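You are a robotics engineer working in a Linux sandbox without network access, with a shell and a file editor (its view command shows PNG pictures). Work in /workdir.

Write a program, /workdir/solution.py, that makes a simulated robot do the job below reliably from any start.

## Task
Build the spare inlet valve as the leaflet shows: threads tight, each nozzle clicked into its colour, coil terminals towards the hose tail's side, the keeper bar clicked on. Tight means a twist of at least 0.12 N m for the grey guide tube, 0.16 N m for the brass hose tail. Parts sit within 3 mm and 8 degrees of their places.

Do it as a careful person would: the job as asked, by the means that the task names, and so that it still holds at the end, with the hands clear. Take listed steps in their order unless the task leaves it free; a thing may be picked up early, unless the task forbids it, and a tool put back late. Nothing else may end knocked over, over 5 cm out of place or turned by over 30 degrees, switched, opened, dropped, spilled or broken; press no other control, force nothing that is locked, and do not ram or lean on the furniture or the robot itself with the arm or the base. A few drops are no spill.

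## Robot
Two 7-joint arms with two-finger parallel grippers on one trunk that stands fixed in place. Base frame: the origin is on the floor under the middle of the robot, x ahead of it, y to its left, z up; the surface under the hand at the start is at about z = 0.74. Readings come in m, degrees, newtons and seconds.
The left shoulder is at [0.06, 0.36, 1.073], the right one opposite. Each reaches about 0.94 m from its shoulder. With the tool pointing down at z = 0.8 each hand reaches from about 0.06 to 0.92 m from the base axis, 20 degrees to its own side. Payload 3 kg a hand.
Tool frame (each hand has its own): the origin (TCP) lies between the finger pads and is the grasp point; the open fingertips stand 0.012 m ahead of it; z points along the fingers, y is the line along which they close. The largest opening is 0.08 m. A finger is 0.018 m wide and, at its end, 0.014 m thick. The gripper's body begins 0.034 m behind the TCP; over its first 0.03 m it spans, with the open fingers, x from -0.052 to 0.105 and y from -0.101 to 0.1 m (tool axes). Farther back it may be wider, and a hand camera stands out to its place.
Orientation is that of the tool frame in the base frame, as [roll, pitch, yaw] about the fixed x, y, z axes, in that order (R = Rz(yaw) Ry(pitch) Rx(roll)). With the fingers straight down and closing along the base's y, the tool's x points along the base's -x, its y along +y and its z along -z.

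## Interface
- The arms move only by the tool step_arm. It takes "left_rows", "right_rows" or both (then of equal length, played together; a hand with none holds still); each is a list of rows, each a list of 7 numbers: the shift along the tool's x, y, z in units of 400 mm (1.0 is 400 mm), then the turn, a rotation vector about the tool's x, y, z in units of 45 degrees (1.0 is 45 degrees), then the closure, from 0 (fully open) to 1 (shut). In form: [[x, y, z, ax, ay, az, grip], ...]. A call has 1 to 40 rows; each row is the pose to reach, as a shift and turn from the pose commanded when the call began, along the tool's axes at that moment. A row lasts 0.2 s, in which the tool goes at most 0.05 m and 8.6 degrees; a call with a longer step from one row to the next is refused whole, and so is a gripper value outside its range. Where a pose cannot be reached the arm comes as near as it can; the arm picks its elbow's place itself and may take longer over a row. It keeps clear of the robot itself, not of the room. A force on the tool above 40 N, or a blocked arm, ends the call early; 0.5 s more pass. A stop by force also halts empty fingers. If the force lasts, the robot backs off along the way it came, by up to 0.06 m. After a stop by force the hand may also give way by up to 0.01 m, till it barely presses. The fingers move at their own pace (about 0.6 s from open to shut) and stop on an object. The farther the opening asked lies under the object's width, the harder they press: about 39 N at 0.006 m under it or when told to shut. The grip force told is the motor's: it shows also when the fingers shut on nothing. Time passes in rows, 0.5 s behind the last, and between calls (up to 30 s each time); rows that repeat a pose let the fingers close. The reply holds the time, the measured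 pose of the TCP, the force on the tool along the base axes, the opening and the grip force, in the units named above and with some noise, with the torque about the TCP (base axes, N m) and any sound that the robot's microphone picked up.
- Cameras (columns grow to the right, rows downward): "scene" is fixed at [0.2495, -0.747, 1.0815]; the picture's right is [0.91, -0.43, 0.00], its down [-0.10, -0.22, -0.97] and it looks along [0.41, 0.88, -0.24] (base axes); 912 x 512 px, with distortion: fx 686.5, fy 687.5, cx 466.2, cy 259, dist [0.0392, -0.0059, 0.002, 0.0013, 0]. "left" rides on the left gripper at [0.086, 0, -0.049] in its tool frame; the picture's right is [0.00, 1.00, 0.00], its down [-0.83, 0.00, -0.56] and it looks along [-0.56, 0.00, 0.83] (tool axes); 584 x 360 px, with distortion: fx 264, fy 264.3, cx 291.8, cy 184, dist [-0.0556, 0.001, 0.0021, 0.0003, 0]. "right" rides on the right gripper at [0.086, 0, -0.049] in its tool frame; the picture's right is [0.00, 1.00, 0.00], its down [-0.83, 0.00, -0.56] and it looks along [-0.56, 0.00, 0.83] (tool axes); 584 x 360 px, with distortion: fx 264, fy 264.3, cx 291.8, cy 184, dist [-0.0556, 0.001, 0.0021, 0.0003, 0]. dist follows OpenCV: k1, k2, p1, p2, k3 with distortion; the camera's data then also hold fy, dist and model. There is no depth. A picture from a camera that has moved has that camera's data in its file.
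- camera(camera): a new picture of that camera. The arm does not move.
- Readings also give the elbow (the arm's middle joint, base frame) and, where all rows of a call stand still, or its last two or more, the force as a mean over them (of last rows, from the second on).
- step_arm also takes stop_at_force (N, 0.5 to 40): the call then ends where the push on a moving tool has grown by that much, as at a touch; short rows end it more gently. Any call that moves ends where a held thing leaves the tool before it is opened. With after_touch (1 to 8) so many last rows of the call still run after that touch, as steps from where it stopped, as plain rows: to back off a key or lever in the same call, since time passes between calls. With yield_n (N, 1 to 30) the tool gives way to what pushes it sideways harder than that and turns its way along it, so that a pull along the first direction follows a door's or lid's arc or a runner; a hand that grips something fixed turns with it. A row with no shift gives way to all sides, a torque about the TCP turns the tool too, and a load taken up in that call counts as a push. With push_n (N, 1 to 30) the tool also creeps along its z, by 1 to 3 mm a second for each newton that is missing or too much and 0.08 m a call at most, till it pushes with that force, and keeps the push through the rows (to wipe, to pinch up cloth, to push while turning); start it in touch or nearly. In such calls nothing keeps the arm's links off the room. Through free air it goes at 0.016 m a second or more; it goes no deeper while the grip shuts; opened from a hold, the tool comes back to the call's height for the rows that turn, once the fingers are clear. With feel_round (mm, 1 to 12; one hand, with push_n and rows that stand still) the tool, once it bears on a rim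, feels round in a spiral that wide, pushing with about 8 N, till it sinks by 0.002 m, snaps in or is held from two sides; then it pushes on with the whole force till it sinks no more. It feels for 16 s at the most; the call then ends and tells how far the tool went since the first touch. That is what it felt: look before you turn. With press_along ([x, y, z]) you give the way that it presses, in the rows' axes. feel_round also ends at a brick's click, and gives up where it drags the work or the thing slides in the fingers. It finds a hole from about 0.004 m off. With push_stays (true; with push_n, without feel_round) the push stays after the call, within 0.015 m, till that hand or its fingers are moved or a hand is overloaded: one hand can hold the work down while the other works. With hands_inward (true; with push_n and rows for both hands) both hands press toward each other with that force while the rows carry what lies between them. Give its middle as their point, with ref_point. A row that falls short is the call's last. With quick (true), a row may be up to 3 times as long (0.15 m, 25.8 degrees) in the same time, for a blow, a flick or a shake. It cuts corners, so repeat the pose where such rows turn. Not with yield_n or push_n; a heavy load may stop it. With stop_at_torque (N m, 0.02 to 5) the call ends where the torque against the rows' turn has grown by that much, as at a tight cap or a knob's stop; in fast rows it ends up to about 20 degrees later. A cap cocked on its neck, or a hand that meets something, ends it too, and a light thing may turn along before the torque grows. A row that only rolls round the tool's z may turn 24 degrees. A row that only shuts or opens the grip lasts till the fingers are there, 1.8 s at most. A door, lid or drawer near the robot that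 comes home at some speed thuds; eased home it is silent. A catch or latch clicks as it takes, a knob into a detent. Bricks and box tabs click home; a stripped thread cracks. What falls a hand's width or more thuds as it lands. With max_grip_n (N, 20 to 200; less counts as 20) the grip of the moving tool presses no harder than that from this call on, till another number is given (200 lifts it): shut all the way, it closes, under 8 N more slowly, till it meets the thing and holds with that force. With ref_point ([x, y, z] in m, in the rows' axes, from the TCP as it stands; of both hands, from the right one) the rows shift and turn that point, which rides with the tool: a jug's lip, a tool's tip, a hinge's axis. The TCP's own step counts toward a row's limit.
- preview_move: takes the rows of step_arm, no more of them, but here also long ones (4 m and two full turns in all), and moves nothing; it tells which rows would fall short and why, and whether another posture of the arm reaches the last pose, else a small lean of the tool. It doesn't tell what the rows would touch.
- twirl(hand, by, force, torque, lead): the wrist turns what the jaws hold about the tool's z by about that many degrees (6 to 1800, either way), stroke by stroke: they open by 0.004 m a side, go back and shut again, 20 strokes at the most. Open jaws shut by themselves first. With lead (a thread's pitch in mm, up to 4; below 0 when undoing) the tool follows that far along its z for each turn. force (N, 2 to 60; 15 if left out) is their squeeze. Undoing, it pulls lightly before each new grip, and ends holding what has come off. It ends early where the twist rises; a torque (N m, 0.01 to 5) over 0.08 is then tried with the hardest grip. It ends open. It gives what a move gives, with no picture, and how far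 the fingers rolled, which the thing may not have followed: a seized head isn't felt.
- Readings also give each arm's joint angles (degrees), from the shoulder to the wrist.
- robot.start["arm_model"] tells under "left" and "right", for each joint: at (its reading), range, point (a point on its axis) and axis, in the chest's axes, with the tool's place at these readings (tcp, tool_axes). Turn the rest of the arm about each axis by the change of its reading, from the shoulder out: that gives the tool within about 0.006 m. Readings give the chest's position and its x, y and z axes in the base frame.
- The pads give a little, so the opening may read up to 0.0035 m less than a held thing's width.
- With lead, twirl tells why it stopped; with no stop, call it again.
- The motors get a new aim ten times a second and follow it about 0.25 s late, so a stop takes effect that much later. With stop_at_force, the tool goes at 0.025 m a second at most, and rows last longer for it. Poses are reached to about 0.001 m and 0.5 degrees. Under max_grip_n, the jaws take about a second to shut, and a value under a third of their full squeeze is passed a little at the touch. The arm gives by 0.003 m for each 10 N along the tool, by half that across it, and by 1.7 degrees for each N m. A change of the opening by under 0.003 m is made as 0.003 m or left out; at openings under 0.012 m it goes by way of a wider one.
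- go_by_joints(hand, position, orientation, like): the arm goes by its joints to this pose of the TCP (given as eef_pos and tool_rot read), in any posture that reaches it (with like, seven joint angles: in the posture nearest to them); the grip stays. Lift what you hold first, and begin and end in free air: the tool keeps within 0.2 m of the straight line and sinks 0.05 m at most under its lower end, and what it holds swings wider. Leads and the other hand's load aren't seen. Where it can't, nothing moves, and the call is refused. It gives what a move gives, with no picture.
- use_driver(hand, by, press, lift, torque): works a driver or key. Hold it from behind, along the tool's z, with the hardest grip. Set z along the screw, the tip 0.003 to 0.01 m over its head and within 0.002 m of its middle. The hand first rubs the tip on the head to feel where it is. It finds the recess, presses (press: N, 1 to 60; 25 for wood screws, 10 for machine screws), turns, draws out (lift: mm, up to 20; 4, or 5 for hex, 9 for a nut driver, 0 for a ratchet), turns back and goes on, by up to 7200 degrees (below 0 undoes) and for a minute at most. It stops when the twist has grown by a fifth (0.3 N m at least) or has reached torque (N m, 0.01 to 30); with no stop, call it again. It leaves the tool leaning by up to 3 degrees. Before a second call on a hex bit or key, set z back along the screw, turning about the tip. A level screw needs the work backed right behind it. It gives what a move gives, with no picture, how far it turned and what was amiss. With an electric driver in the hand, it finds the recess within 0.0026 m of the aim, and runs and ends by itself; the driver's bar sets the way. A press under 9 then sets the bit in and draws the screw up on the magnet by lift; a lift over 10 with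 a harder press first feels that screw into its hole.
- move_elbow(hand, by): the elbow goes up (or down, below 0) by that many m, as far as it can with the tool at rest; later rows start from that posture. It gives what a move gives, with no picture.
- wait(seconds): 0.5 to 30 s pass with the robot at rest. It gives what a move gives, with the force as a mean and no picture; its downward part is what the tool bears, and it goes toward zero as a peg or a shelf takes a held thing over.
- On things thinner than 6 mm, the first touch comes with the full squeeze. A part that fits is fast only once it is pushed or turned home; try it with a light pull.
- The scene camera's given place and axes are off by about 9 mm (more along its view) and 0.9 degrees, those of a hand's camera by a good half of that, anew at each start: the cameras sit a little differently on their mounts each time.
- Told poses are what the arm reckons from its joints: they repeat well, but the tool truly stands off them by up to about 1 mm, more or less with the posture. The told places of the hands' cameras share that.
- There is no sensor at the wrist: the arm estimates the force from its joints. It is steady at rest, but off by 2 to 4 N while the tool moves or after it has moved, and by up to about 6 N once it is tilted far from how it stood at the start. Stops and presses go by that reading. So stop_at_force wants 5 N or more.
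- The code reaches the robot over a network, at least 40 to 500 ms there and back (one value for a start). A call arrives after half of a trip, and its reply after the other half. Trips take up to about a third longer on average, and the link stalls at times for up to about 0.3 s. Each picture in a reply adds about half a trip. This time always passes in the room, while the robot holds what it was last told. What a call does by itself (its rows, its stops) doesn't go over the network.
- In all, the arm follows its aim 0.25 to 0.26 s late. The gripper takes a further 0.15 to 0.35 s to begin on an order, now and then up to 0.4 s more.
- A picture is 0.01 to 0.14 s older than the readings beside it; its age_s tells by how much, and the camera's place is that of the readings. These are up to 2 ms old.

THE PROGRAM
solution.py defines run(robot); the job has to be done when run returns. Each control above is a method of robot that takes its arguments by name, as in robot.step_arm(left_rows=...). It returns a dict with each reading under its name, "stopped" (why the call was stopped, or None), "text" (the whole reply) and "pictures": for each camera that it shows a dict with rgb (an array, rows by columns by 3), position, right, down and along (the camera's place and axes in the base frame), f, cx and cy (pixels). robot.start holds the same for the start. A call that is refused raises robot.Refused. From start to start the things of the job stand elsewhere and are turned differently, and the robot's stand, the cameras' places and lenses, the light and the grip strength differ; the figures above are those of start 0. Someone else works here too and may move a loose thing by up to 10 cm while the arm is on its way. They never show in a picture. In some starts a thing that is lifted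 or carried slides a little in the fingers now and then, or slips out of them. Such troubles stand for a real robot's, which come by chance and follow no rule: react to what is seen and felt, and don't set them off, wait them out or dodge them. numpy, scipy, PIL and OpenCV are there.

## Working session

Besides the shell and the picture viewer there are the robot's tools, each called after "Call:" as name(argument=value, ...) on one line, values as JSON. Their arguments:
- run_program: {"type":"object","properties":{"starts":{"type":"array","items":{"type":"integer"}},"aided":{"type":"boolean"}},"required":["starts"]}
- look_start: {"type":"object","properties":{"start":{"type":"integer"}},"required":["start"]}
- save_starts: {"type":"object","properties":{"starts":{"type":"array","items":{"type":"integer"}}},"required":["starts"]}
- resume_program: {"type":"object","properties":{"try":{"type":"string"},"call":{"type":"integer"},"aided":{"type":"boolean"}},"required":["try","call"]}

Start 0 reads:
t: 0.0
left_eef_pos: [0.5511, 0.2303, 1.033]
left_tool_rot: [180.0, 0.0, 180.0]
left_contact_force: [0.0, 0.0, 0.1]
left_torque: [-0.01, -0.01, 0.01]
left_gripper_width: 0.08
left_finger_force: 0.0
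left_joint angles: [7.4, -4.3, 7.3, 129.6, 0.7, 54.7, 14.2]
left_elbow: [0.116, 0.3421, 1.3938]
right_eef_pos: [0.6317, -0.2208, 1.0391]
right_tool_rot: [180.0, 0.0, -180.0]
right_contact_force: [-0.1, 0.2, 0.0]
right_torque: [-0.02, -0.01, 0.0]
right_gripper_width: 0.08
right_finger_force: 0.1
right_joint angles: [9.3, 8.6, 4.5, 112.4, -0.8, 59.0, 14.3]
right_elbow: [0.1859, -0.333, 1.373]
chest position: [-0.0001, 0.0001, 1.0731]
chest axes: [[1.0, -0.0002, 0.0], [0.0002, 1.0, 0.0], [0.0, 0.0, 1.0]]
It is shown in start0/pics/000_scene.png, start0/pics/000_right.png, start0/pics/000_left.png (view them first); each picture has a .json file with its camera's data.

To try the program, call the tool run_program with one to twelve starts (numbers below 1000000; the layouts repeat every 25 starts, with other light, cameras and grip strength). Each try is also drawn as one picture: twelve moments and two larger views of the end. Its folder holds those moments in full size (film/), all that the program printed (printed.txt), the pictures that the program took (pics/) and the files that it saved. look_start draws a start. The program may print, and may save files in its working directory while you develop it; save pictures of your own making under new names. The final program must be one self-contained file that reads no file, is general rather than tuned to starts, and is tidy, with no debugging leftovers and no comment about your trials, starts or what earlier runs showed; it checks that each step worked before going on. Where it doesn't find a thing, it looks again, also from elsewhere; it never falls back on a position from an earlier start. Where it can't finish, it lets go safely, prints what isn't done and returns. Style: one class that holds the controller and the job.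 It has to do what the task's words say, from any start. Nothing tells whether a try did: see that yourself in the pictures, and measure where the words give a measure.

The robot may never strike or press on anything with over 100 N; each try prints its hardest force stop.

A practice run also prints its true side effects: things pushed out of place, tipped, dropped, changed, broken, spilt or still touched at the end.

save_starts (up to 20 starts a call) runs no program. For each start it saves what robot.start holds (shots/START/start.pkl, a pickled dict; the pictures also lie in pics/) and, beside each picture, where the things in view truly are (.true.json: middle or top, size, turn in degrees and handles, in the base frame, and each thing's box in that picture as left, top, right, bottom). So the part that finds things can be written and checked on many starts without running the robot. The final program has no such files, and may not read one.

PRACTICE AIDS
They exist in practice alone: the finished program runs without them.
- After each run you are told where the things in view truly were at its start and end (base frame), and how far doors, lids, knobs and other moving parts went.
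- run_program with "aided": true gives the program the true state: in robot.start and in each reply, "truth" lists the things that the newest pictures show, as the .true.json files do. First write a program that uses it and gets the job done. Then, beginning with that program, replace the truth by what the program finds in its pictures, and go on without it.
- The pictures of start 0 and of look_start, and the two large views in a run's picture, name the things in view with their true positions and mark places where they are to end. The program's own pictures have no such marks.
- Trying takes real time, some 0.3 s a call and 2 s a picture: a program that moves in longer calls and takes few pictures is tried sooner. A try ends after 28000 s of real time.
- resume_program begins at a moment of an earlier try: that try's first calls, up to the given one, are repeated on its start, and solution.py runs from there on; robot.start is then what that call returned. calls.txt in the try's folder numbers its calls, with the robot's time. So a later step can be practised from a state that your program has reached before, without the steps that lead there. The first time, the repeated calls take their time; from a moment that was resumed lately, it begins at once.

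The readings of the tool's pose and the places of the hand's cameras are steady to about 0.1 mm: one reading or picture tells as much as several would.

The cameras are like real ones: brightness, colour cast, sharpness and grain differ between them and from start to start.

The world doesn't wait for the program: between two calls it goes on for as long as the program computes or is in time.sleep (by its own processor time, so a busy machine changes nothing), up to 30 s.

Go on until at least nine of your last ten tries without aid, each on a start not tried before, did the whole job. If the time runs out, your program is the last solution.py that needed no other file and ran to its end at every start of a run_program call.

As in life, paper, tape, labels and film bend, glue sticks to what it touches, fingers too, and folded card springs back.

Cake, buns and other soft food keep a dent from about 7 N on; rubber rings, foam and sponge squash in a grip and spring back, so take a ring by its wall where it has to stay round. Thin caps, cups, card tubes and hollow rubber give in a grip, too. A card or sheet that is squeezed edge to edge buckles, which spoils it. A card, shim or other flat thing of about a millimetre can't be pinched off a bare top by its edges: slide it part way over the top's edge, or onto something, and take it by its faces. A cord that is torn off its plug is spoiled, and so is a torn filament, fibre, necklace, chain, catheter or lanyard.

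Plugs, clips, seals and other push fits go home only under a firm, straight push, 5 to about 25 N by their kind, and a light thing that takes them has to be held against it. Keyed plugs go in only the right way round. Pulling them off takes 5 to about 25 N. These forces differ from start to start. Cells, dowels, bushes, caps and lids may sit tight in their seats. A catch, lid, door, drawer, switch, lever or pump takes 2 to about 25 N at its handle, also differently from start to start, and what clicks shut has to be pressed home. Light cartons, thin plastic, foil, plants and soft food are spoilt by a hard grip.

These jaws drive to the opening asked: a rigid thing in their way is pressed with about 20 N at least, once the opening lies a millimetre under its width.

```bash
cd /workdir; ls -laR . | head -50; cat start0/pics/*.json; nproc; free -g; python3 -V
```

```text
.:
total 16
drwxr-xr-x  4 agent agent 4096 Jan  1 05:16 .
drwxr-xr-x 22 root  root  4096 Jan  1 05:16 ..
drwxr-xr-x  2 agent agent 4096 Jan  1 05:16 pics
drwxr-xr-x  3 agent agent 4096 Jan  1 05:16 start0

./pics:
total 8
drwxr-xr-x 2 agent agent 4096 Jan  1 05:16 .
drwxr-xr-x 4 agent agent 4096 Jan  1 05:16 ..

./start0:
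total 12
drwxr-xr-x 3 agent agent 4096 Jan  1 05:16 .
drwxr-xr-x 4 agent agent 4096 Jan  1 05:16 ..
drwxr-xr-x 2 agent agent 4096 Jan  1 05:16 pics

./start0/pics:
total 1228
drwxr-xr-x 2 agent agent   4096 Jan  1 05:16 .
drwxr-xr-x 3 agent agent   4096 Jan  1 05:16 ..
-rw-r--r-- 1 agent agent    269 Jan  1  1970 000_left.json
-rw-r--r-- 1 agent agent 277681 Jan  1  1970 000_left.png
-rw-r--r-- 1 agent agent    272 Jan  1  1970 000_right.json
-rw-r--r-- 1 agent agent 280677 Jan  1  1970 000_right.png
-rw-r--r-- 1 agent agent    274 Jan  1  1970 000_scene.json
-rw-r--r-- 1 agent agent 674402 Jan  1  1970 000_scene.png
{"position": [0.4664, 0.2308, 1.0818], "right": [-0.0002, 1.0, -0.0002], "down": [0.827, 0.0003, 0.5621], "along": [0.5621, -0.0, -0.827], "f": 264.0, "cx": 291.8, "cy": 184.0, "fy": 264.3, "dist": [-0.0556, 0.001, 0.0021, 0.0003, 0], "model": "radial", "age_s": 0.026}{"position": [0.546, -0.2217, 1.0886], "right": [-0.0011, 1.0, -0.0001], "down": [0.8269, 0.001, 0.5625], "along": [0.5625, 0.0004, -0.8269], "f": 264.0, "cx": 291.8, "cy": 184.0, "fy": 264.3, "dist": [-0.0556, 0.001, 0.0021, 0.0003, 0], "model": "radial", "age_s": 0.017}{"position": [0.2495, -0.747, 1.0815], "right": [0.9051, -0.4252, 0.0], "down": [-0.1032, -0.2197, -0.9701], "along": [0.4125, 0.878, -0.2427], "f": 686.5, "cx": 466.2, "cy": 259.0, "fy": 687.5, "dist": [0.0392, -0.0059, 0.002, 0.0013, 0], "model": "radial", "age_s": 0.095}2
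               total        used        free      shared  buff/cache   available
Mem:               3           0           3           0           0           3
Swap:              0           0           0
Python 3.13.15
```

View /workdir/start0/pics/000_scene.png

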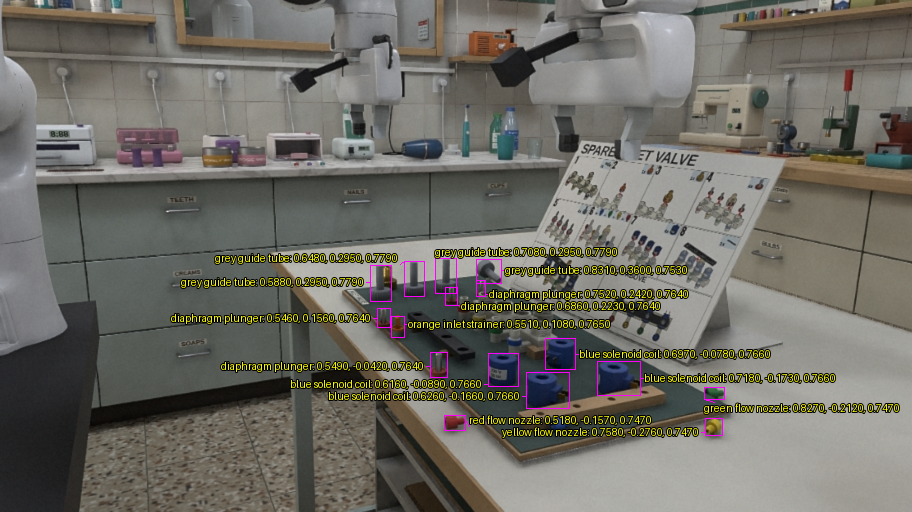

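View /workdir/start0/pics/000_left.png

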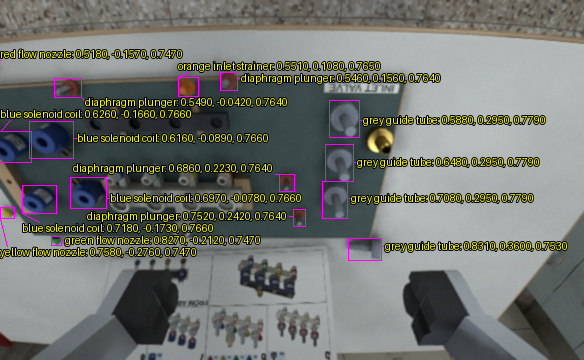

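View /workdir/start0/pics/000_right.png

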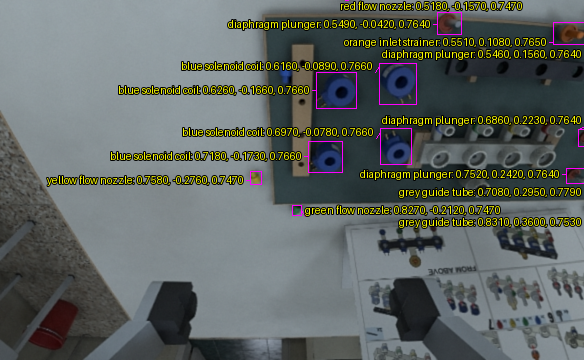

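Call:
save_starts(starts=[0,1,2,3,4,5,6,7,8,9,10,11])

```text
shots/0: start.pkl, pics/000_scene.true.json, pics/000_right.true.json, pics/000_left.true.json
shots/1: start.pkl, pics/000_scene.true.json, pics/000_right.true.json, pics/000_left.true.json
shots/2: start.pkl, pics/000_scene.true.json, pics/000_right.true.json, pics/000_left.true.json
shots/3: start.pkl, pics/000_scene.true.json, pics/000_right.true.json, pics/000_left.true.json
shots/4: start.pkl, pics/000_scene.true.json, pics/000_right.true.json, pics/000_left.true.json
shots/5: start.pkl, pics/000_scene.true.json, pics/000_right.true.json, pics/000_left.true.json
shots/6: start.pkl, pics/000_scene.true.json, pics/000_right.true.json, pics/000_left.true.json
shots/7: start.pkl, pics/000_scene.true.json, pics/000_right.true.json, pics/000_left.true.json
shots/8: start.pkl, pics/000_scene.true.json, pics/000_right.true.json, pics/000_left.true.json
shots/9: start.pkl, pics/000_scene.true.json, pics/000_right.true.json, pics/000_left.true.json
shots/10: start.pkl, pics/000_scene.true.json, pics/000_right.true.json, pics/000_left.true.json
shots/11: start.pkl, pics/000_scene.true.json, pics/000_right.true.json, pics/000_left.true.json
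```

Call:
look_start(start=1)

```text
t: 0.0
left_eef_pos: [0.5096, 0.1616, 1.0476]
left_tool_rot: [-179.9, 0.0, 180.0]
left_contact_force: [0.1, 0.0, -0.1]
left_torque: [0.01, -0.01, 0.01]
left_gripper_width: 0.0801
left_finger_force: 0.1
left_joint angles: [18.2, -8.1, 5.5, 131.5, 1.0, 56.5, 23.1]
left_elbow: [0.0929, 0.3411, 1.397]
right_eef_pos: [0.5244, -0.2915, 1.0513]
right_tool_rot: [-180.0, 0.1, -179.9]
right_contact_force: [0.1, 0.3, 0.0]
right_torque: [-0.01, 0.03, 0.02]
right_gripper_width: 0.0801
right_finger_force: 0.0
right_joint angles: [3.7, -12.1, 4.5, 135.3, 1.1, 56.7, 7.5]
right_elbow: [0.073, -0.3531, 1.3989]
chest position: [-0.0001, 0.0002, 1.073]
chest axes: [[1.0, 0.0, 0.0], [0.0, 1.0, 0.0], [0.0, 0.0, 1.0]]
pictures: runs/002_start1/pics/000_scene.png, runs/002_start1/pics/000_right.png, runs/002_start1/pics/000_left.png
```

```bash
cd /workdir; ls -R shots/0; cat shots/0/pics/000_scene.true.json; echo; cat shots/0/pics/000_left.true.json; echo; python3 -c "
import pickle
d=pickle.load(open('shots/0/start.pkl','rb'))
for k,v in d.items():
    if k!='pictures': print(k, ':', v)
    else:
        for c,p in v.items(): print(c,{a:(b if a!='rgb' else b.shape) for a,b in p.items()})
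"
```

```text
shots/0:
pics
start.pkl

shots/0/pics:
000_left.json
000_left.png
000_left.true.json
000_right.json
000_right.png
000_right.true.json
000_scene.json
000_scene.png
000_scene.true.json
{"time_s": 0.0, "things": [{"name": "diaphragm plunger", "centre": [0.752, 0.242, 0.764], "size": [0.02, 0.02, 0.027], "yaw": -166.0, "tilt": 0, "foot_top_z": [0.751, 0.778], "box": [476, 280, 485, 296]}, {"name": "blue solenoid coil", "centre": [0.616, -0.089, 0.766], "size": [0.033, 0.047, 0.03], "yaw": -57.0, "tilt": 0, "foot_top_z": [0.751, 0.781], "box": [488, 353, 518, 386]}, {"name": "diaphragm plunger", "centre": [0.549, -0.042, 0.764], "size": [0.02, 0.02, 0.027], "yaw": -128.0, "tilt": 0, "foot_top_z": [0.751, 0.778], "box": [430, 352, 447, 377]}, {"name": "blue solenoid coil", "centre": [0.718, -0.173, 0.766], "size": [0.033, 0.047, 0.03], "yaw": -147.0, "tilt": 0, "foot_top_z": [0.751, 0.781], "box": [597, 361, 640, 395]}, {"name": "diaphragm plunger", "centre": [0.546, 0.156, 0.764], "size": [0.02, 0.02, 0.027], "yaw": 65.0, "tilt": 0, "foot_top_z": [0.751, 0.778], "box": [377, 308, 390, 327]}, {"name": "blue solenoid coil", "centre": [0.697, -0.078, 0.766], "size": [0.033, 0.047, 0.03], "yaw": 119.0, "tilt": 0, "foot_top_z": [0.751, 0.781], "box": [545, 338, 575, 369]}, {"name": "diaphragm plunger", "centre": [0.686, 0.223, 0.764], "size": [0.02, 0.02, 0.027], "yaw": -28.0, "tilt": 0, "foot_top_z": [0.751, 0.778], "box": [445, 287, 457, 305]}, {"name": "blue solenoid coil", "centre": [0.626, -0.166, 0.766], "size": [0.033, 0.047, 0.03], "yaw": -147.0, "tilt": 0, "foot_top_z": [0.751, 0.781], "box": [526, 372, 569, 408]}, {"name": "orange inlet strainer", "centre": [0.551, 0.108, 0.765], "size": [0.02, 0.02, 0.028], "yaw": 102.0, "tilt": 0, "foot_top_z": [0.751, 0.779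], "box": [391, 316, 404, 337]}, {"name": "grey guide tube", "centre": [0.588, 0.295, 0.779], "size": [0.036, 0.036, 0.056], "yaw": -90.0, "tilt": 0, "foot_top_z": [0.751, 0.807], "box": [370, 265, 391, 301]}, {"name": "red flow nozzle", "centre": [0.518, -0.157, 0.747], "size": [0.014, 0.014, 0.02], "yaw": 83.0, "tilt": 90, "foot_top_z": [0.738, 0.755], "box": [444, 415, 465, 430]}, {"name": "grey guide tube", "centre": [0.648, 0.295, 0.779], "size": [0.036, 0.036, 0.056], "yaw": -90.0, "tilt": 0, "foot_top_z": [0.751, 0.807], "box": [404, 261, 424, 296]}, {"name": "yellow flow nozzle", "centre": [0.758, -0.276, 0.747], "size": [0.014, 0.014, 0.02], "yaw": -159.0, "tilt": 90, "foot_top_z": [0.74, 0.754], "box": [705, 418, 722, 435]}, {"name": "grey guide tube", "centre": [0.708, 0.295, 0.779], "size": [0.036, 0.036, 0.056], "yaw": -90.0, "tilt": 0, "foot_top_z": [0.751, 0.807], "box": [435, 258, 456, 293]}, {"name": "green flow nozzle", "centre": [0.827, -0.212, 0.747], "size": [0.014, 0.014, 0.02], "yaw": -19.0, "tilt": 90, "foot_top_z": [0.74, 0.754], "box": [704, 387, 724, 399]}, {"name": "grey guide tube", "centre": [0.831, 0.36, 0.753], "size": [0.036, 0.036, 0.056], "yaw": 0.0, "tilt": 105, "foot_top_z": [0.723, 0.783], "box": [476, 259, 501, 283]}]}
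{"time_s": 0.0, "things": [{"name": "diaphragm plunger", "centre": [0.752, 0.242, 0.764], "size": [0.02, 0.02, 0.027], "yaw": -166.0, "tilt": 0, "foot_top_z": [0.751, 0.778], "box": [293, 209, 305, 226]}, {"name": "blue solenoid coil", "centre": [0.616, -0.089, 0.766], "size": [0.033, 0.047, 0.03], "yaw": -57.0, "tilt": 0, "foot_top_z": [0.751, 0.781], "box": [29, 121, 73, 158]}, {"name": "diaphragm plunger", "centre": [0.549, -0.042, 0.764], "size": [0.02, 0.02, 0.027], "yaw": -128.0, "tilt": 0, "foot_top_z": [0.751, 0.778], "box": [54, 78, 81, 97]}, {"name": "blue solenoid coil", "centre": [0.718, -0.173, 0.766], "size": [0.033, 0.047, 0.03], "yaw": -147.0, "tilt": 0, "foot_top_z": [0.751, 0.781], "box": [22, 185, 56, 213]}, {"name": "diaphragm plunger", "centre": [0.546, 0.156, 0.764], "size": [0.02, 0.02, 0.027], "yaw": 65.0, "tilt": 0, "foot_top_z": [0.751, 0.778], "box": [220, 72, 237, 90]}, {"name": "blue solenoid coil", "centre": [0.697, -0.078, 0.766], "size": [0.033, 0.047, 0.03], "yaw": 119.0, "tilt": 0, "foot_top_z": [0.751, 0.781], "box": [70, 177, 106, 208]}, {"name": "diaphragm plunger", "centre": [0.686, 0.223, 0.764], "size": [0.02, 0.02, 0.027], "yaw": -28.0, "tilt": 0, "foot_top_z": [0.751, 0.778], "box": [279, 174, 294, 191]}, {"name": "blue solenoid coil", "centre": [0.626, -0.166, 0.766], "size": [0.033, 0.047, 0.03], "yaw": -147.0, "tilt": 0, "foot_top_z": [0.751, 0.781], "box": [-10, 131, 31, 162]}, {"name": "orange inlet strainer", "centre": [0.551, 0.108, 0.765], "size": [0.02, 0.02, 0.028], "yaw": 102.0, "tilt": 0, "foot_top_z": [0.751, 0.779], "box": [178, 77, 198, 96]}, {"name": "grey guide tube", "centre": [0.588, 0.295, 0.779], "size": [0.036, 0.036, 0.056], "yaw": -90.0, "tilt": 0, "foot_top_z": [0.751, 0.807], "box": [329, 100, 359, 137]},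 {"name": "red flow nozzle", "centre": [0.518, -0.157, 0.747], "size": [0.014, 0.014, 0.02], "yaw": 83.0, "tilt": 90, "foot_top_z": [0.738, 0.755], "box": [-17, 56, -8, 75]}, {"name": "grey guide tube", "centre": [0.648, 0.295, 0.779], "size": [0.036, 0.036, 0.056], "yaw": -90.0, "tilt": 0, "foot_top_z": [0.751, 0.807], "box": [325, 144, 353, 181]}, {"name": "yellow flow nozzle", "centre": [0.758, -0.276, 0.747], "size": [0.014, 0.014, 0.02], "yaw": -159.0, "tilt": 90, "foot_top_z": [0.74, 0.754], "box": [0, 207, 14, 218]}, {"name": "grey guide tube", "centre": [0.708, 0.295, 0.779], "size": [0.036, 0.036, 0.056], "yaw": -90.0, "tilt": 0, "foot_top_z": [0.751, 0.807], "box": [322, 181, 347, 218]}, {"name": "green flow nozzle", "centre": [0.827, -0.212, 0.747], "size": [0.014, 0.014, 0.02], "yaw": -19.0, "tilt": 90, "foot_top_z": [0.74, 0.754], "box": [51, 236, 61, 245]}, {"name": "grey guide tube", "centre": [0.831, 0.36, 0.753], "size": [0.036, 0.036, 0.056], "yaw": 0.0, "tilt": 105, "foot_top_z": [0.723, 0.783], "box": [348, 238, 381, 260]}]}
stopped : None
text : t: 0.0
left_eef_pos: [0.5511, 0.2303, 1.033]
left_tool_rot: [180.0, 0.0, 180.0]
left_contact_force: [0.0, 0.0, 0.1]
left_torque: [-0.01, -0.01, 0.01]
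left_gripper_width: 0.08
left_finger_force: 0.0
left_joint angles: [7.4, -4.3, 7.3, 129.6, 0.7, 54.7, 14.2]
left_elbow: [0.116, 0.3421, 1.3938]
right_eef_pos: [0.6317, -0.2208, 1.0391]
right_tool_rot: [180.0, 0.0, -180.0]
right_contact_force: [-0.1, 0.2, 0.0]
right_torque: [-0.02, -0.01, 0.0]
right_gripper_width: 0.08
right_finger_force: 0.1
right_joint angles: [9.3, 8.6, 4.5, 112.4, -0.8, 59.0, 14.3]
right_elbow: [0.1859, -0.333, 1.373]
chest position: [-0.0001, 0.0001, 1.0731]
chest axes: [[1.0, -0.0002, 0.0], [0.0002, 1.0, 0.0], [0.0, 0.0, 1.0]]
t : 0.0
left_eef_pos : [0.5511, 0.2303, 1.033]
left_tool_rot : [180.0, 0.0, 180.0]
left_contact_force : [0.0, 0.0, 0.1]
left_torque : [-0.01, -0.01, 0.01]
left_gripper_width : 0.08
left_finger_force : 0.0
left_joint angles : [7.4, -4.3, 7.3, 129.6, 0.7, 54.7, 14.2]
left_elbow : [0.116, 0.3421, 1.3938]
right_eef_pos : [0.6317, -0.2208, 1.0391]
right_tool_rot : [180.0, 0.0, -180.0]
right_contact_force : [-0.1, 0.2, 0.0]
right_torque : [-0.02, -0.01, 0.0]
right_gripper_width : 0.08
right_finger_force : 0.1
right_joint angles : [9.3, 8.6, 4.5, 112.4, -0.8, 59.0, 14.3]
right_elbow : [0.1859, -0.333, 1.373]
chest position : [-0.0001, 0.0001, 1.0731]
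chest axes : [[1.0, -0.0002, 0.0], [0.0002, 1.0, 0.0], [0.0, 0.0, 1.0]]
scene {'position': array([ 0.2495, -0.747 ,  1.0815]), 'right': array([ 0.9051, -0.4252,  0.    ]), 'down': array([-0.1032, -0.2197, -0.9701]), 'along': array([ 0.4125,  0.878 , -0.2427]), 'f': 686.5, 'cx': 466.2, 'cy': 259.0, 'fy': 687.5, 'dist': array([ 0.0392, -0.0059,  0.002 ,  0.0013,  0.    ]), 'model': 'radial', 'age_s': 0.095, 'rgb': (512, 912, 3)}
right {'position': array([ 0.546 , -0.2217,  1.0886]), 'right': array([-1.1e-03,  1.0e+00, -1.0e-04]), 'down': array([0.8269, 0.001 , 0.5625]), 'along': array([ 5.625e-01,  4.000e-04, -8.269e-01]), 'f': 264.0, 'cx': 291.8, 'cy': 184.0, 'fy': 264.3, 'dist': array([-0.0556,  0.001 ,  0.0021,  0.0003,  0.    ]), 'model': 'radial', 'age_s': 0.017, 'rgb': (360, 584, 3)}
left {'position': array([0.4664, 0.2308, 1.0818]), 'right': array([-2.e-04,  1.e+00, -2.e-04]), 'down': array([8.270e-01, 3.000e-04, 5.621e-01]), 'along': array([ 0.5621, -0.    , -0.827 ]), 'f': 264.0, 'cx': 291.8, 'cy': 184.0, 'fy': 264.3, 'dist': array([-0.0556,  0.001 ,  0.0021,  0.0003,  0.    ]), 'model': 'radial', 'age_s': 0.026, 'rgb': (360, 584, 3)}
arm_model : {'left': {'at': [7.37, -4.33, 7.31, 129.56, 0.67, 54.74, 14.24], 'range': [[-164.0, 164.0], [-99.0, 99.0], [-164.0, 164.0], [6.0, 174.0], [-164.0, 164.0], [-33.0, 179.0], [-209.0, 119.0]], 'point': [[0.06, 0.36, 0.0], [0.06, 0.36, 0.0], [0.0363, 0.3631, 0.3151], [0.1159, 0.3422, 0.3213], [0.4657, 0.2523, 0.1669], [0.4657, 0.2523, 0.1669], [0.551, 0.2306, 0.0599]], 'axis': [[0.0, 0.0, -1.0], [0.1282, 0.9917, 0.0], [0.0749, -0.0097, -0.9971], [0.253, 0.9674, 0.0096], [-0.7913, 0.2012, 0.5774], [0.2465, 0.9692, 0.0001], [0.0001, -0.0002, 1.0]], 'slides': [False, False, False, False, False, False, False], 'tcp': [0.551, 0.2306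, -0.0401], 'tool_axes': [[-1.0, 0.0006, 0.0001], [0.0006, 1.0, 0.0002], [-0.0001, 0.0002, -1.0]]}, 'right': {'at': [9.35, 8.6, 4.54, 112.42, -0.81, 58.99, 14.26], 'range': [[-164.0, 164.0], [-99.0, 99.0], [-164.0, 164.0], [6.0, 174.0], [-164.0, 164.0], [-33.0, 179.0], [-209.0, 119.0]], 'point': [[0.06, -0.36, 0.0], [0.06, -0.36, 0.0], [0.1067, -0.3523, 0.3124], [0.1858, -0.3327, 0.3001], [0.5463, -0.2423, 0.1731], [0.5463, -0.2423, 0.1731], [0.6316, -0.2207, 0.0661]], 'axis': [[0.0, 0.0, 1.0], [-0.1624, 0.9867, 0.0], [0.1476, 0.0243, 0.9887], [-0.2392, 0.9709, 0.0118], [0.8308, 0.2109, -0.515], [-0.2462, 0.9692, -0.0003], [0.0003, -0.0002, -1.0]], 'slides': [False, False, False, False, False, False, False], 'tcp': [0.6317, -0.2207, -0.0339], 'tool_axes': [[-1.0, 0.0001, -0.0003], [0.0001, 1.0, -0.0002], [0.0003, -0.0002, -1.0]]}}
```

View /workdir/runs/002_start1/pics/000_scene.png

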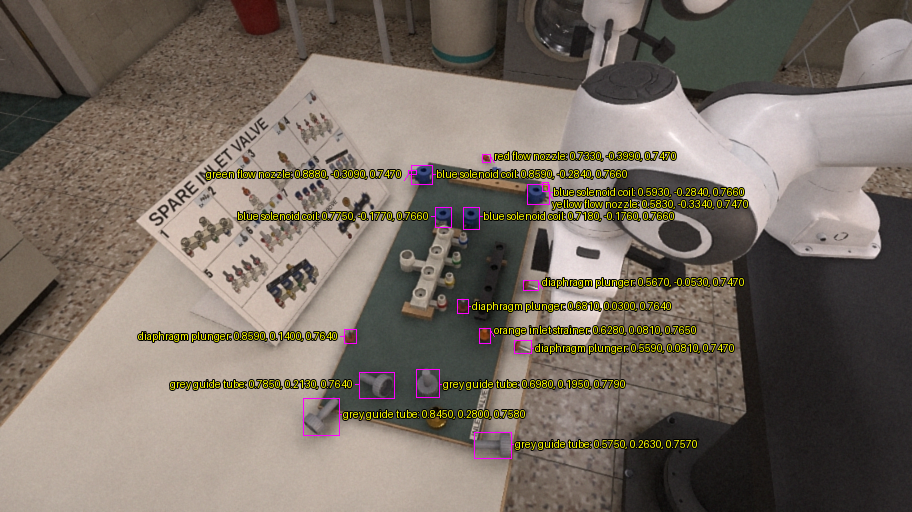

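View /workdir/shots/0/pics/000_scene.png

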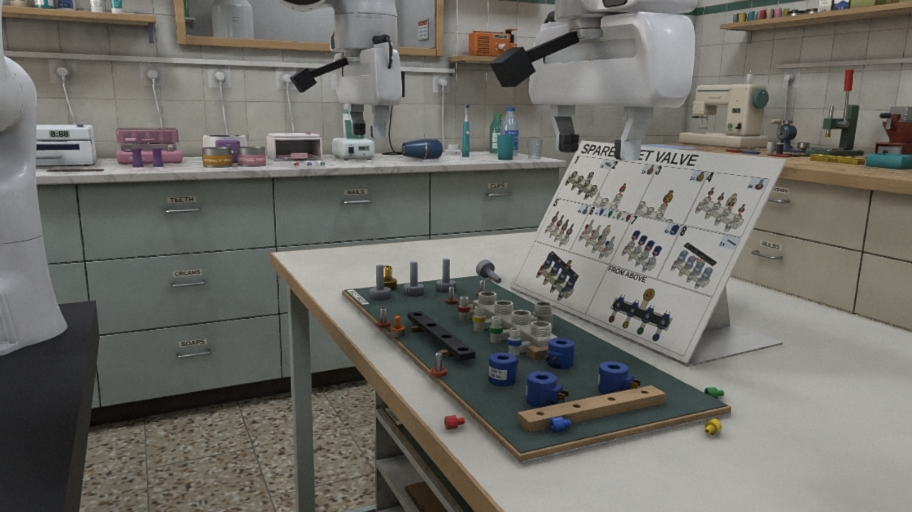

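```bash
cd /workdir; mkdir -p tmp; cat > tmp/mont.py <<'E'
import cv2,sys,numpy as np
def mont(files,cols,out,scale=1.0,labels=None):
    ims=[cv2.imread(f) if isinstance(f,str) else f for f in files]
    ims=[cv2.resize(i,None,fx=scale,fy=scale,interpolation=cv2.INTER_AREA if scale<1 else cv2.INTER_CUBIC) for i in ims]
    h=max(i.shape[0] for i in ims); w=max(i.shape[1] for i in ims)
    rows=(len(ims)+cols-1)//cols
    M=np.zeros((rows*h,cols*w,3),np.uint8)
    for k,i in enumerate(ims):
        r,c=divmod(k,cols); M[r*h:r*h+i.shape[0],c*w:c*w+i.shape[1]]=i
        if labels: cv2.putText(M,str(labels[k]),(c*w+4,r*h+16),0,0.55,(0,255,255),2)
    cv2.imwrite(out,M)
E
python3 -c "
import sys; sys.path.insert(0,'tmp')
from mont import *
mont([f'shots/{i}/pics/000_scene.png' for i in range(2,8)],2,'tmp/a.png',labels=list(range(2,8)))
mont([f'shots/{i}/pics/000_scene.png' for i in range(8,12)],2,'tmp/b.png',labels=list(range(8,12)))
"
python3 - <<'E'
import json,glob
for s in range(12):
    T={}
    for c in ['scene','left','right']:
        for t in json.load(open(f'/workdir/shots/{s}/pics/000_{c}.true.json'))['things']:
            T[(t['name'],tuple(t['centre']))]=t
    print('start',s, json.load(open(f'/workdir/shots/{s}/pics/000_scene.json'))['position'])
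    for k in sorted(T):
        t=T[k]; print('   ',t['name'],t['centre'],t['size'],t['yaw'],t['tilt'],t['foot_top_z']) if s<4 else None
    print(len(T))
E
```

```text
start 0 [0.2495, -0.747, 1.0815]
    blue solenoid coil [0.616, -0.089, 0.766] [0.033, 0.047, 0.03] -57.0 0 [0.751, 0.781]
    blue solenoid coil [0.626, -0.166, 0.766] [0.033, 0.047, 0.03] -147.0 0 [0.751, 0.781]
    blue solenoid coil [0.697, -0.078, 0.766] [0.033, 0.047, 0.03] 119.0 0 [0.751, 0.781]
    blue solenoid coil [0.718, -0.173, 0.766] [0.033, 0.047, 0.03] -147.0 0 [0.751, 0.781]
    diaphragm plunger [0.546, 0.156, 0.764] [0.02, 0.02, 0.027] 65.0 0 [0.751, 0.778]
    diaphragm plunger [0.549, -0.042, 0.764] [0.02, 0.02, 0.027] -128.0 0 [0.751, 0.778]
    diaphragm plunger [0.686, 0.223, 0.764] [0.02, 0.02, 0.027] -28.0 0 [0.751, 0.778]
    diaphragm plunger [0.752, 0.242, 0.764] [0.02, 0.02, 0.027] -166.0 0 [0.751, 0.778]
    green flow nozzle [0.827, -0.212, 0.747] [0.014, 0.014, 0.02] -19.0 90 [0.74, 0.754]
    grey guide tube [0.588, 0.295, 0.779] [0.036, 0.036, 0.056] -90.0 0 [0.751, 0.807]
    grey guide tube [0.648, 0.295, 0.779] [0.036, 0.036, 0.056] -90.0 0 [0.751, 0.807]
    grey guide tube [0.708, 0.295, 0.779] [0.036, 0.036, 0.056] -90.0 0 [0.751, 0.807]
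    grey guide tube [0.831, 0.36, 0.753] [0.036, 0.036, 0.056] 0.0 105 [0.723, 0.783]
    orange inlet strainer [0.551, 0.108, 0.765] [0.02, 0.02, 0.028] 102.0 0 [0.751, 0.779]
    red flow nozzle [0.518, -0.157, 0.747] [0.014, 0.014, 0.02] 83.0 90 [0.738, 0.755]
    yellow flow nozzle [0.758, -0.276, 0.747] [0.014, 0.014, 0.02] -159.0 90 [0.74, 0.754]
16
start 1 [0.5442, 0.5363, 1.5568]
    blue solenoid coil [0.593, -0.284, 0.766] [0.033, 0.047, 0.03] 71.0 0 [0.751, 0.781]
    blue solenoid coil [0.718, -0.176, 0.766] [0.033, 0.047, 0.03] -2.0 0 [0.751, 0.781]
    blue solenoid coil [0.775, -0.177, 0.766] [0.033, 0.047, 0.03] 176.0 0 [0.751, 0.781]
    blue solenoid coil [0.859, -0.284, 0.766] [0.033, 0.047, 0.03] -64.0 0 [0.751, 0.781]
    diaphragm plunger [0.559, 0.081, 0.747] [0.02, 0.02, 0.027] -48.0 106 [0.732, 0.762]
    diaphragm plunger [0.567, -0.053, 0.747] [0.02, 0.02, 0.027] 78.0 106 [0.73, 0.764]
    diaphragm plunger [0.681, 0.03, 0.764] [0.02, 0.02, 0.027] -139.0 0 [0.751, 0.778]
    diaphragm plunger [0.859, 0.14, 0.764] [0.02, 0.02, 0.027] -146.0 0 [0.751, 0.778]
    green flow nozzle [0.888, -0.309, 0.747] [0.014, 0.014, 0.02] -77.0 90 [0.738, 0.755]
    grey guide tube [0.575, 0.263, 0.757] [0.036, 0.036, 0.056] -76.0 90 [0.735, 0.779]
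    grey guide tube [0.698, 0.195, 0.779] [0.036, 0.036, 0.056] -90.0 0 [0.751, 0.807]
    grey guide tube [0.785, 0.213, 0.764] [0.036, 0.036, 0.056] 30.0 105 [0.736, 0.793]
    grey guide tube [0.845, 0.28, 0.758] [0.036, 0.036, 0.056] -112.0 90 [0.74, 0.776]
    orange inlet strainer [0.628, 0.081, 0.765] [0.02, 0.02, 0.028] 121.0 0 [0.751, 0.779]
    red flow nozzle [0.733, -0.399, 0.747] [0.014, 0.014, 0.02] -123.0 90 [0.737, 0.757]
    yellow flow nozzle [0.583, -0.334, 0.747] [0.014, 0.014, 0.02] 5.0 90 [0.738, 0.755]
16
start 2 [0.4946, 0.5864, 1.4955]
    blue solenoid coil [0.462, -0.052, 0.754] [0.033, 0.047, 0.03] 92.0 90 [0.732, 0.777]
    blue solenoid coil [0.505, -0.223, 0.766] [0.033, 0.047, 0.03] -55.0 0 [0.751, 0.781]
    blue solenoid coil [0.602, -0.232, 0.766] [0.033, 0.047, 0.03] 6.0 0 [0.751, 0.781]
    blue solenoid coil [0.686, -0.187, 0.766] [0.033, 0.047, 0.03] -123.0 0 [0.751, 0.781]
    diaphragm plunger [0.494, 0.13, 0.764] [0.02, 0.02, 0.027] 148.0 0 [0.751, 0.778]
    diaphragm plunger [0.507, -0.113, 0.764] [0.02, 0.02, 0.027] -85.0 0 [0.751, 0.778]
    diaphragm plunger [0.683, 0.257, 0.764] [0.02, 0.02, 0.027] 70.0 0 [0.751, 0.778]
    diaphragm plunger [0.789, -0.084, 0.747] [0.02, 0.02, 0.027] 134.0 106 [0.732, 0.762]
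    green flow nozzle [0.678, -0.348, 0.758] [0.014, 0.014, 0.02] 87.0 90 [0.749, 0.766]
    grey guide tube [0.598, 0.195, 0.779] [0.036, 0.036, 0.056] -90.0 0 [0.751, 0.807]
    grey guide tube [0.658, 0.195, 0.779] [0.036, 0.036, 0.056] -90.0 0 [0.751, 0.807]
    grey guide tube [0.763, 0.08, 0.757] [0.036, 0.036, 0.056] 50.0 90 [0.735, 0.779]
    grey guide tube [0.806, 0.231, 0.753] [0.036, 0.036, 0.056] 100.0 105 [0.725, 0.781]
    orange inlet strainer [0.498, 0.017, 0.765] [0.02, 0.02, 0.028] -114.0 0 [0.751, 0.779]
    red flow nozzle [0.775, -0.302, 0.747] [0.014, 0.014, 0.02] -6.0 90 [0.74, 0.754]
    yellow flow nozzle [0.634, -0.366, 0.747] [0.014, 0.014, 0.02] -62.0 90 [0.738, 0.755]
16
start 3 [0.3398, 0.7641, 1.3835]
    blue solenoid coil [0.47, -0.024, 0.758] [0.033, 0.047, 0.03] 95.0 23 [0.734, 0.781]
    blue solenoid coil [0.515, -0.094, 0.766] [0.033, 0.047, 0.03] 48.0 0 [0.751, 0.781]
    blue solenoid coil [0.677, -0.038, 0.766] [0.033, 0.047, 0.03] 106.0 0 [0.751, 0.781]
    blue solenoid coil [0.764, -0.141, 0.766] [0.033, 0.047, 0.03] -73.0 0 [0.751, 0.781]
    diaphragm plunger [0.534, 0.297, 0.764] [0.02, 0.02, 0.027] 56.0 0 [0.751, 0.778]
    diaphragm plunger [0.598, 0.27, 0.764] [0.02, 0.02, 0.027] -90.0 0 [0.751, 0.778]
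    diaphragm plunger [0.725, 0.333, 0.764] [0.02, 0.02, 0.027] -113.0 0 [0.751, 0.778]
    diaphragm plunger [0.796, 0.174, 0.747] [0.02, 0.02, 0.027] 41.0 106 [0.732, 0.762]
    green flow nozzle [0.673, -0.216, 0.747] [0.014, 0.014, 0.02] 124.0 90 [0.74, 0.754]
    grey guide tube [0.503, 0.392, 0.758] [0.036, 0.036, 0.056] 87.0 90 [0.74, 0.776]
    grey guide tube [0.629, 0.429, 0.758] [0.036, 0.036, 0.056] 99.0 119 [0.725, 0.792]
    grey guide tube [0.658, 0.345, 0.779] [0.036, 0.036, 0.056] -90.0 0 [0.751, 0.807]
    grey guide tube [0.753, 0.371, 0.758] [0.036, 0.036, 0.056] -98.0 90 [0.734, 0.781]
    orange inlet strainer [0.566, 0.254, 0.765] [0.02, 0.02, 0.028] 179.0 0 [0.751, 0.779]
    red flow nozzle [0.626, -0.186, 0.758] [0.014, 0.014, 0.02] 167.0 90 [0.749, 0.766]
    yellow flow nozzle [0.711, -0.187, 0.758] [0.014, 0.014, 0.02] -146.0 90 [0.749, 0.766]
16
start 4 [0.0417, -0.5841, 1.405]
16
start 5 [0.6422, -0.6583, 1.4836]
16
start 6 [0.2212, -0.8892, 1.6132]
16
start 7 [0.0928, 1.0217, 1.5675]
16
start 8 [0.0956, -0.5466, 1.3445]
16
start 9 [0.4137, -0.7379, 1.3988]
16
start 10 [0.0602, -0.8587, 1.5119]
16
start 11 [0.42, 0.0054, 1.7176]
16
```

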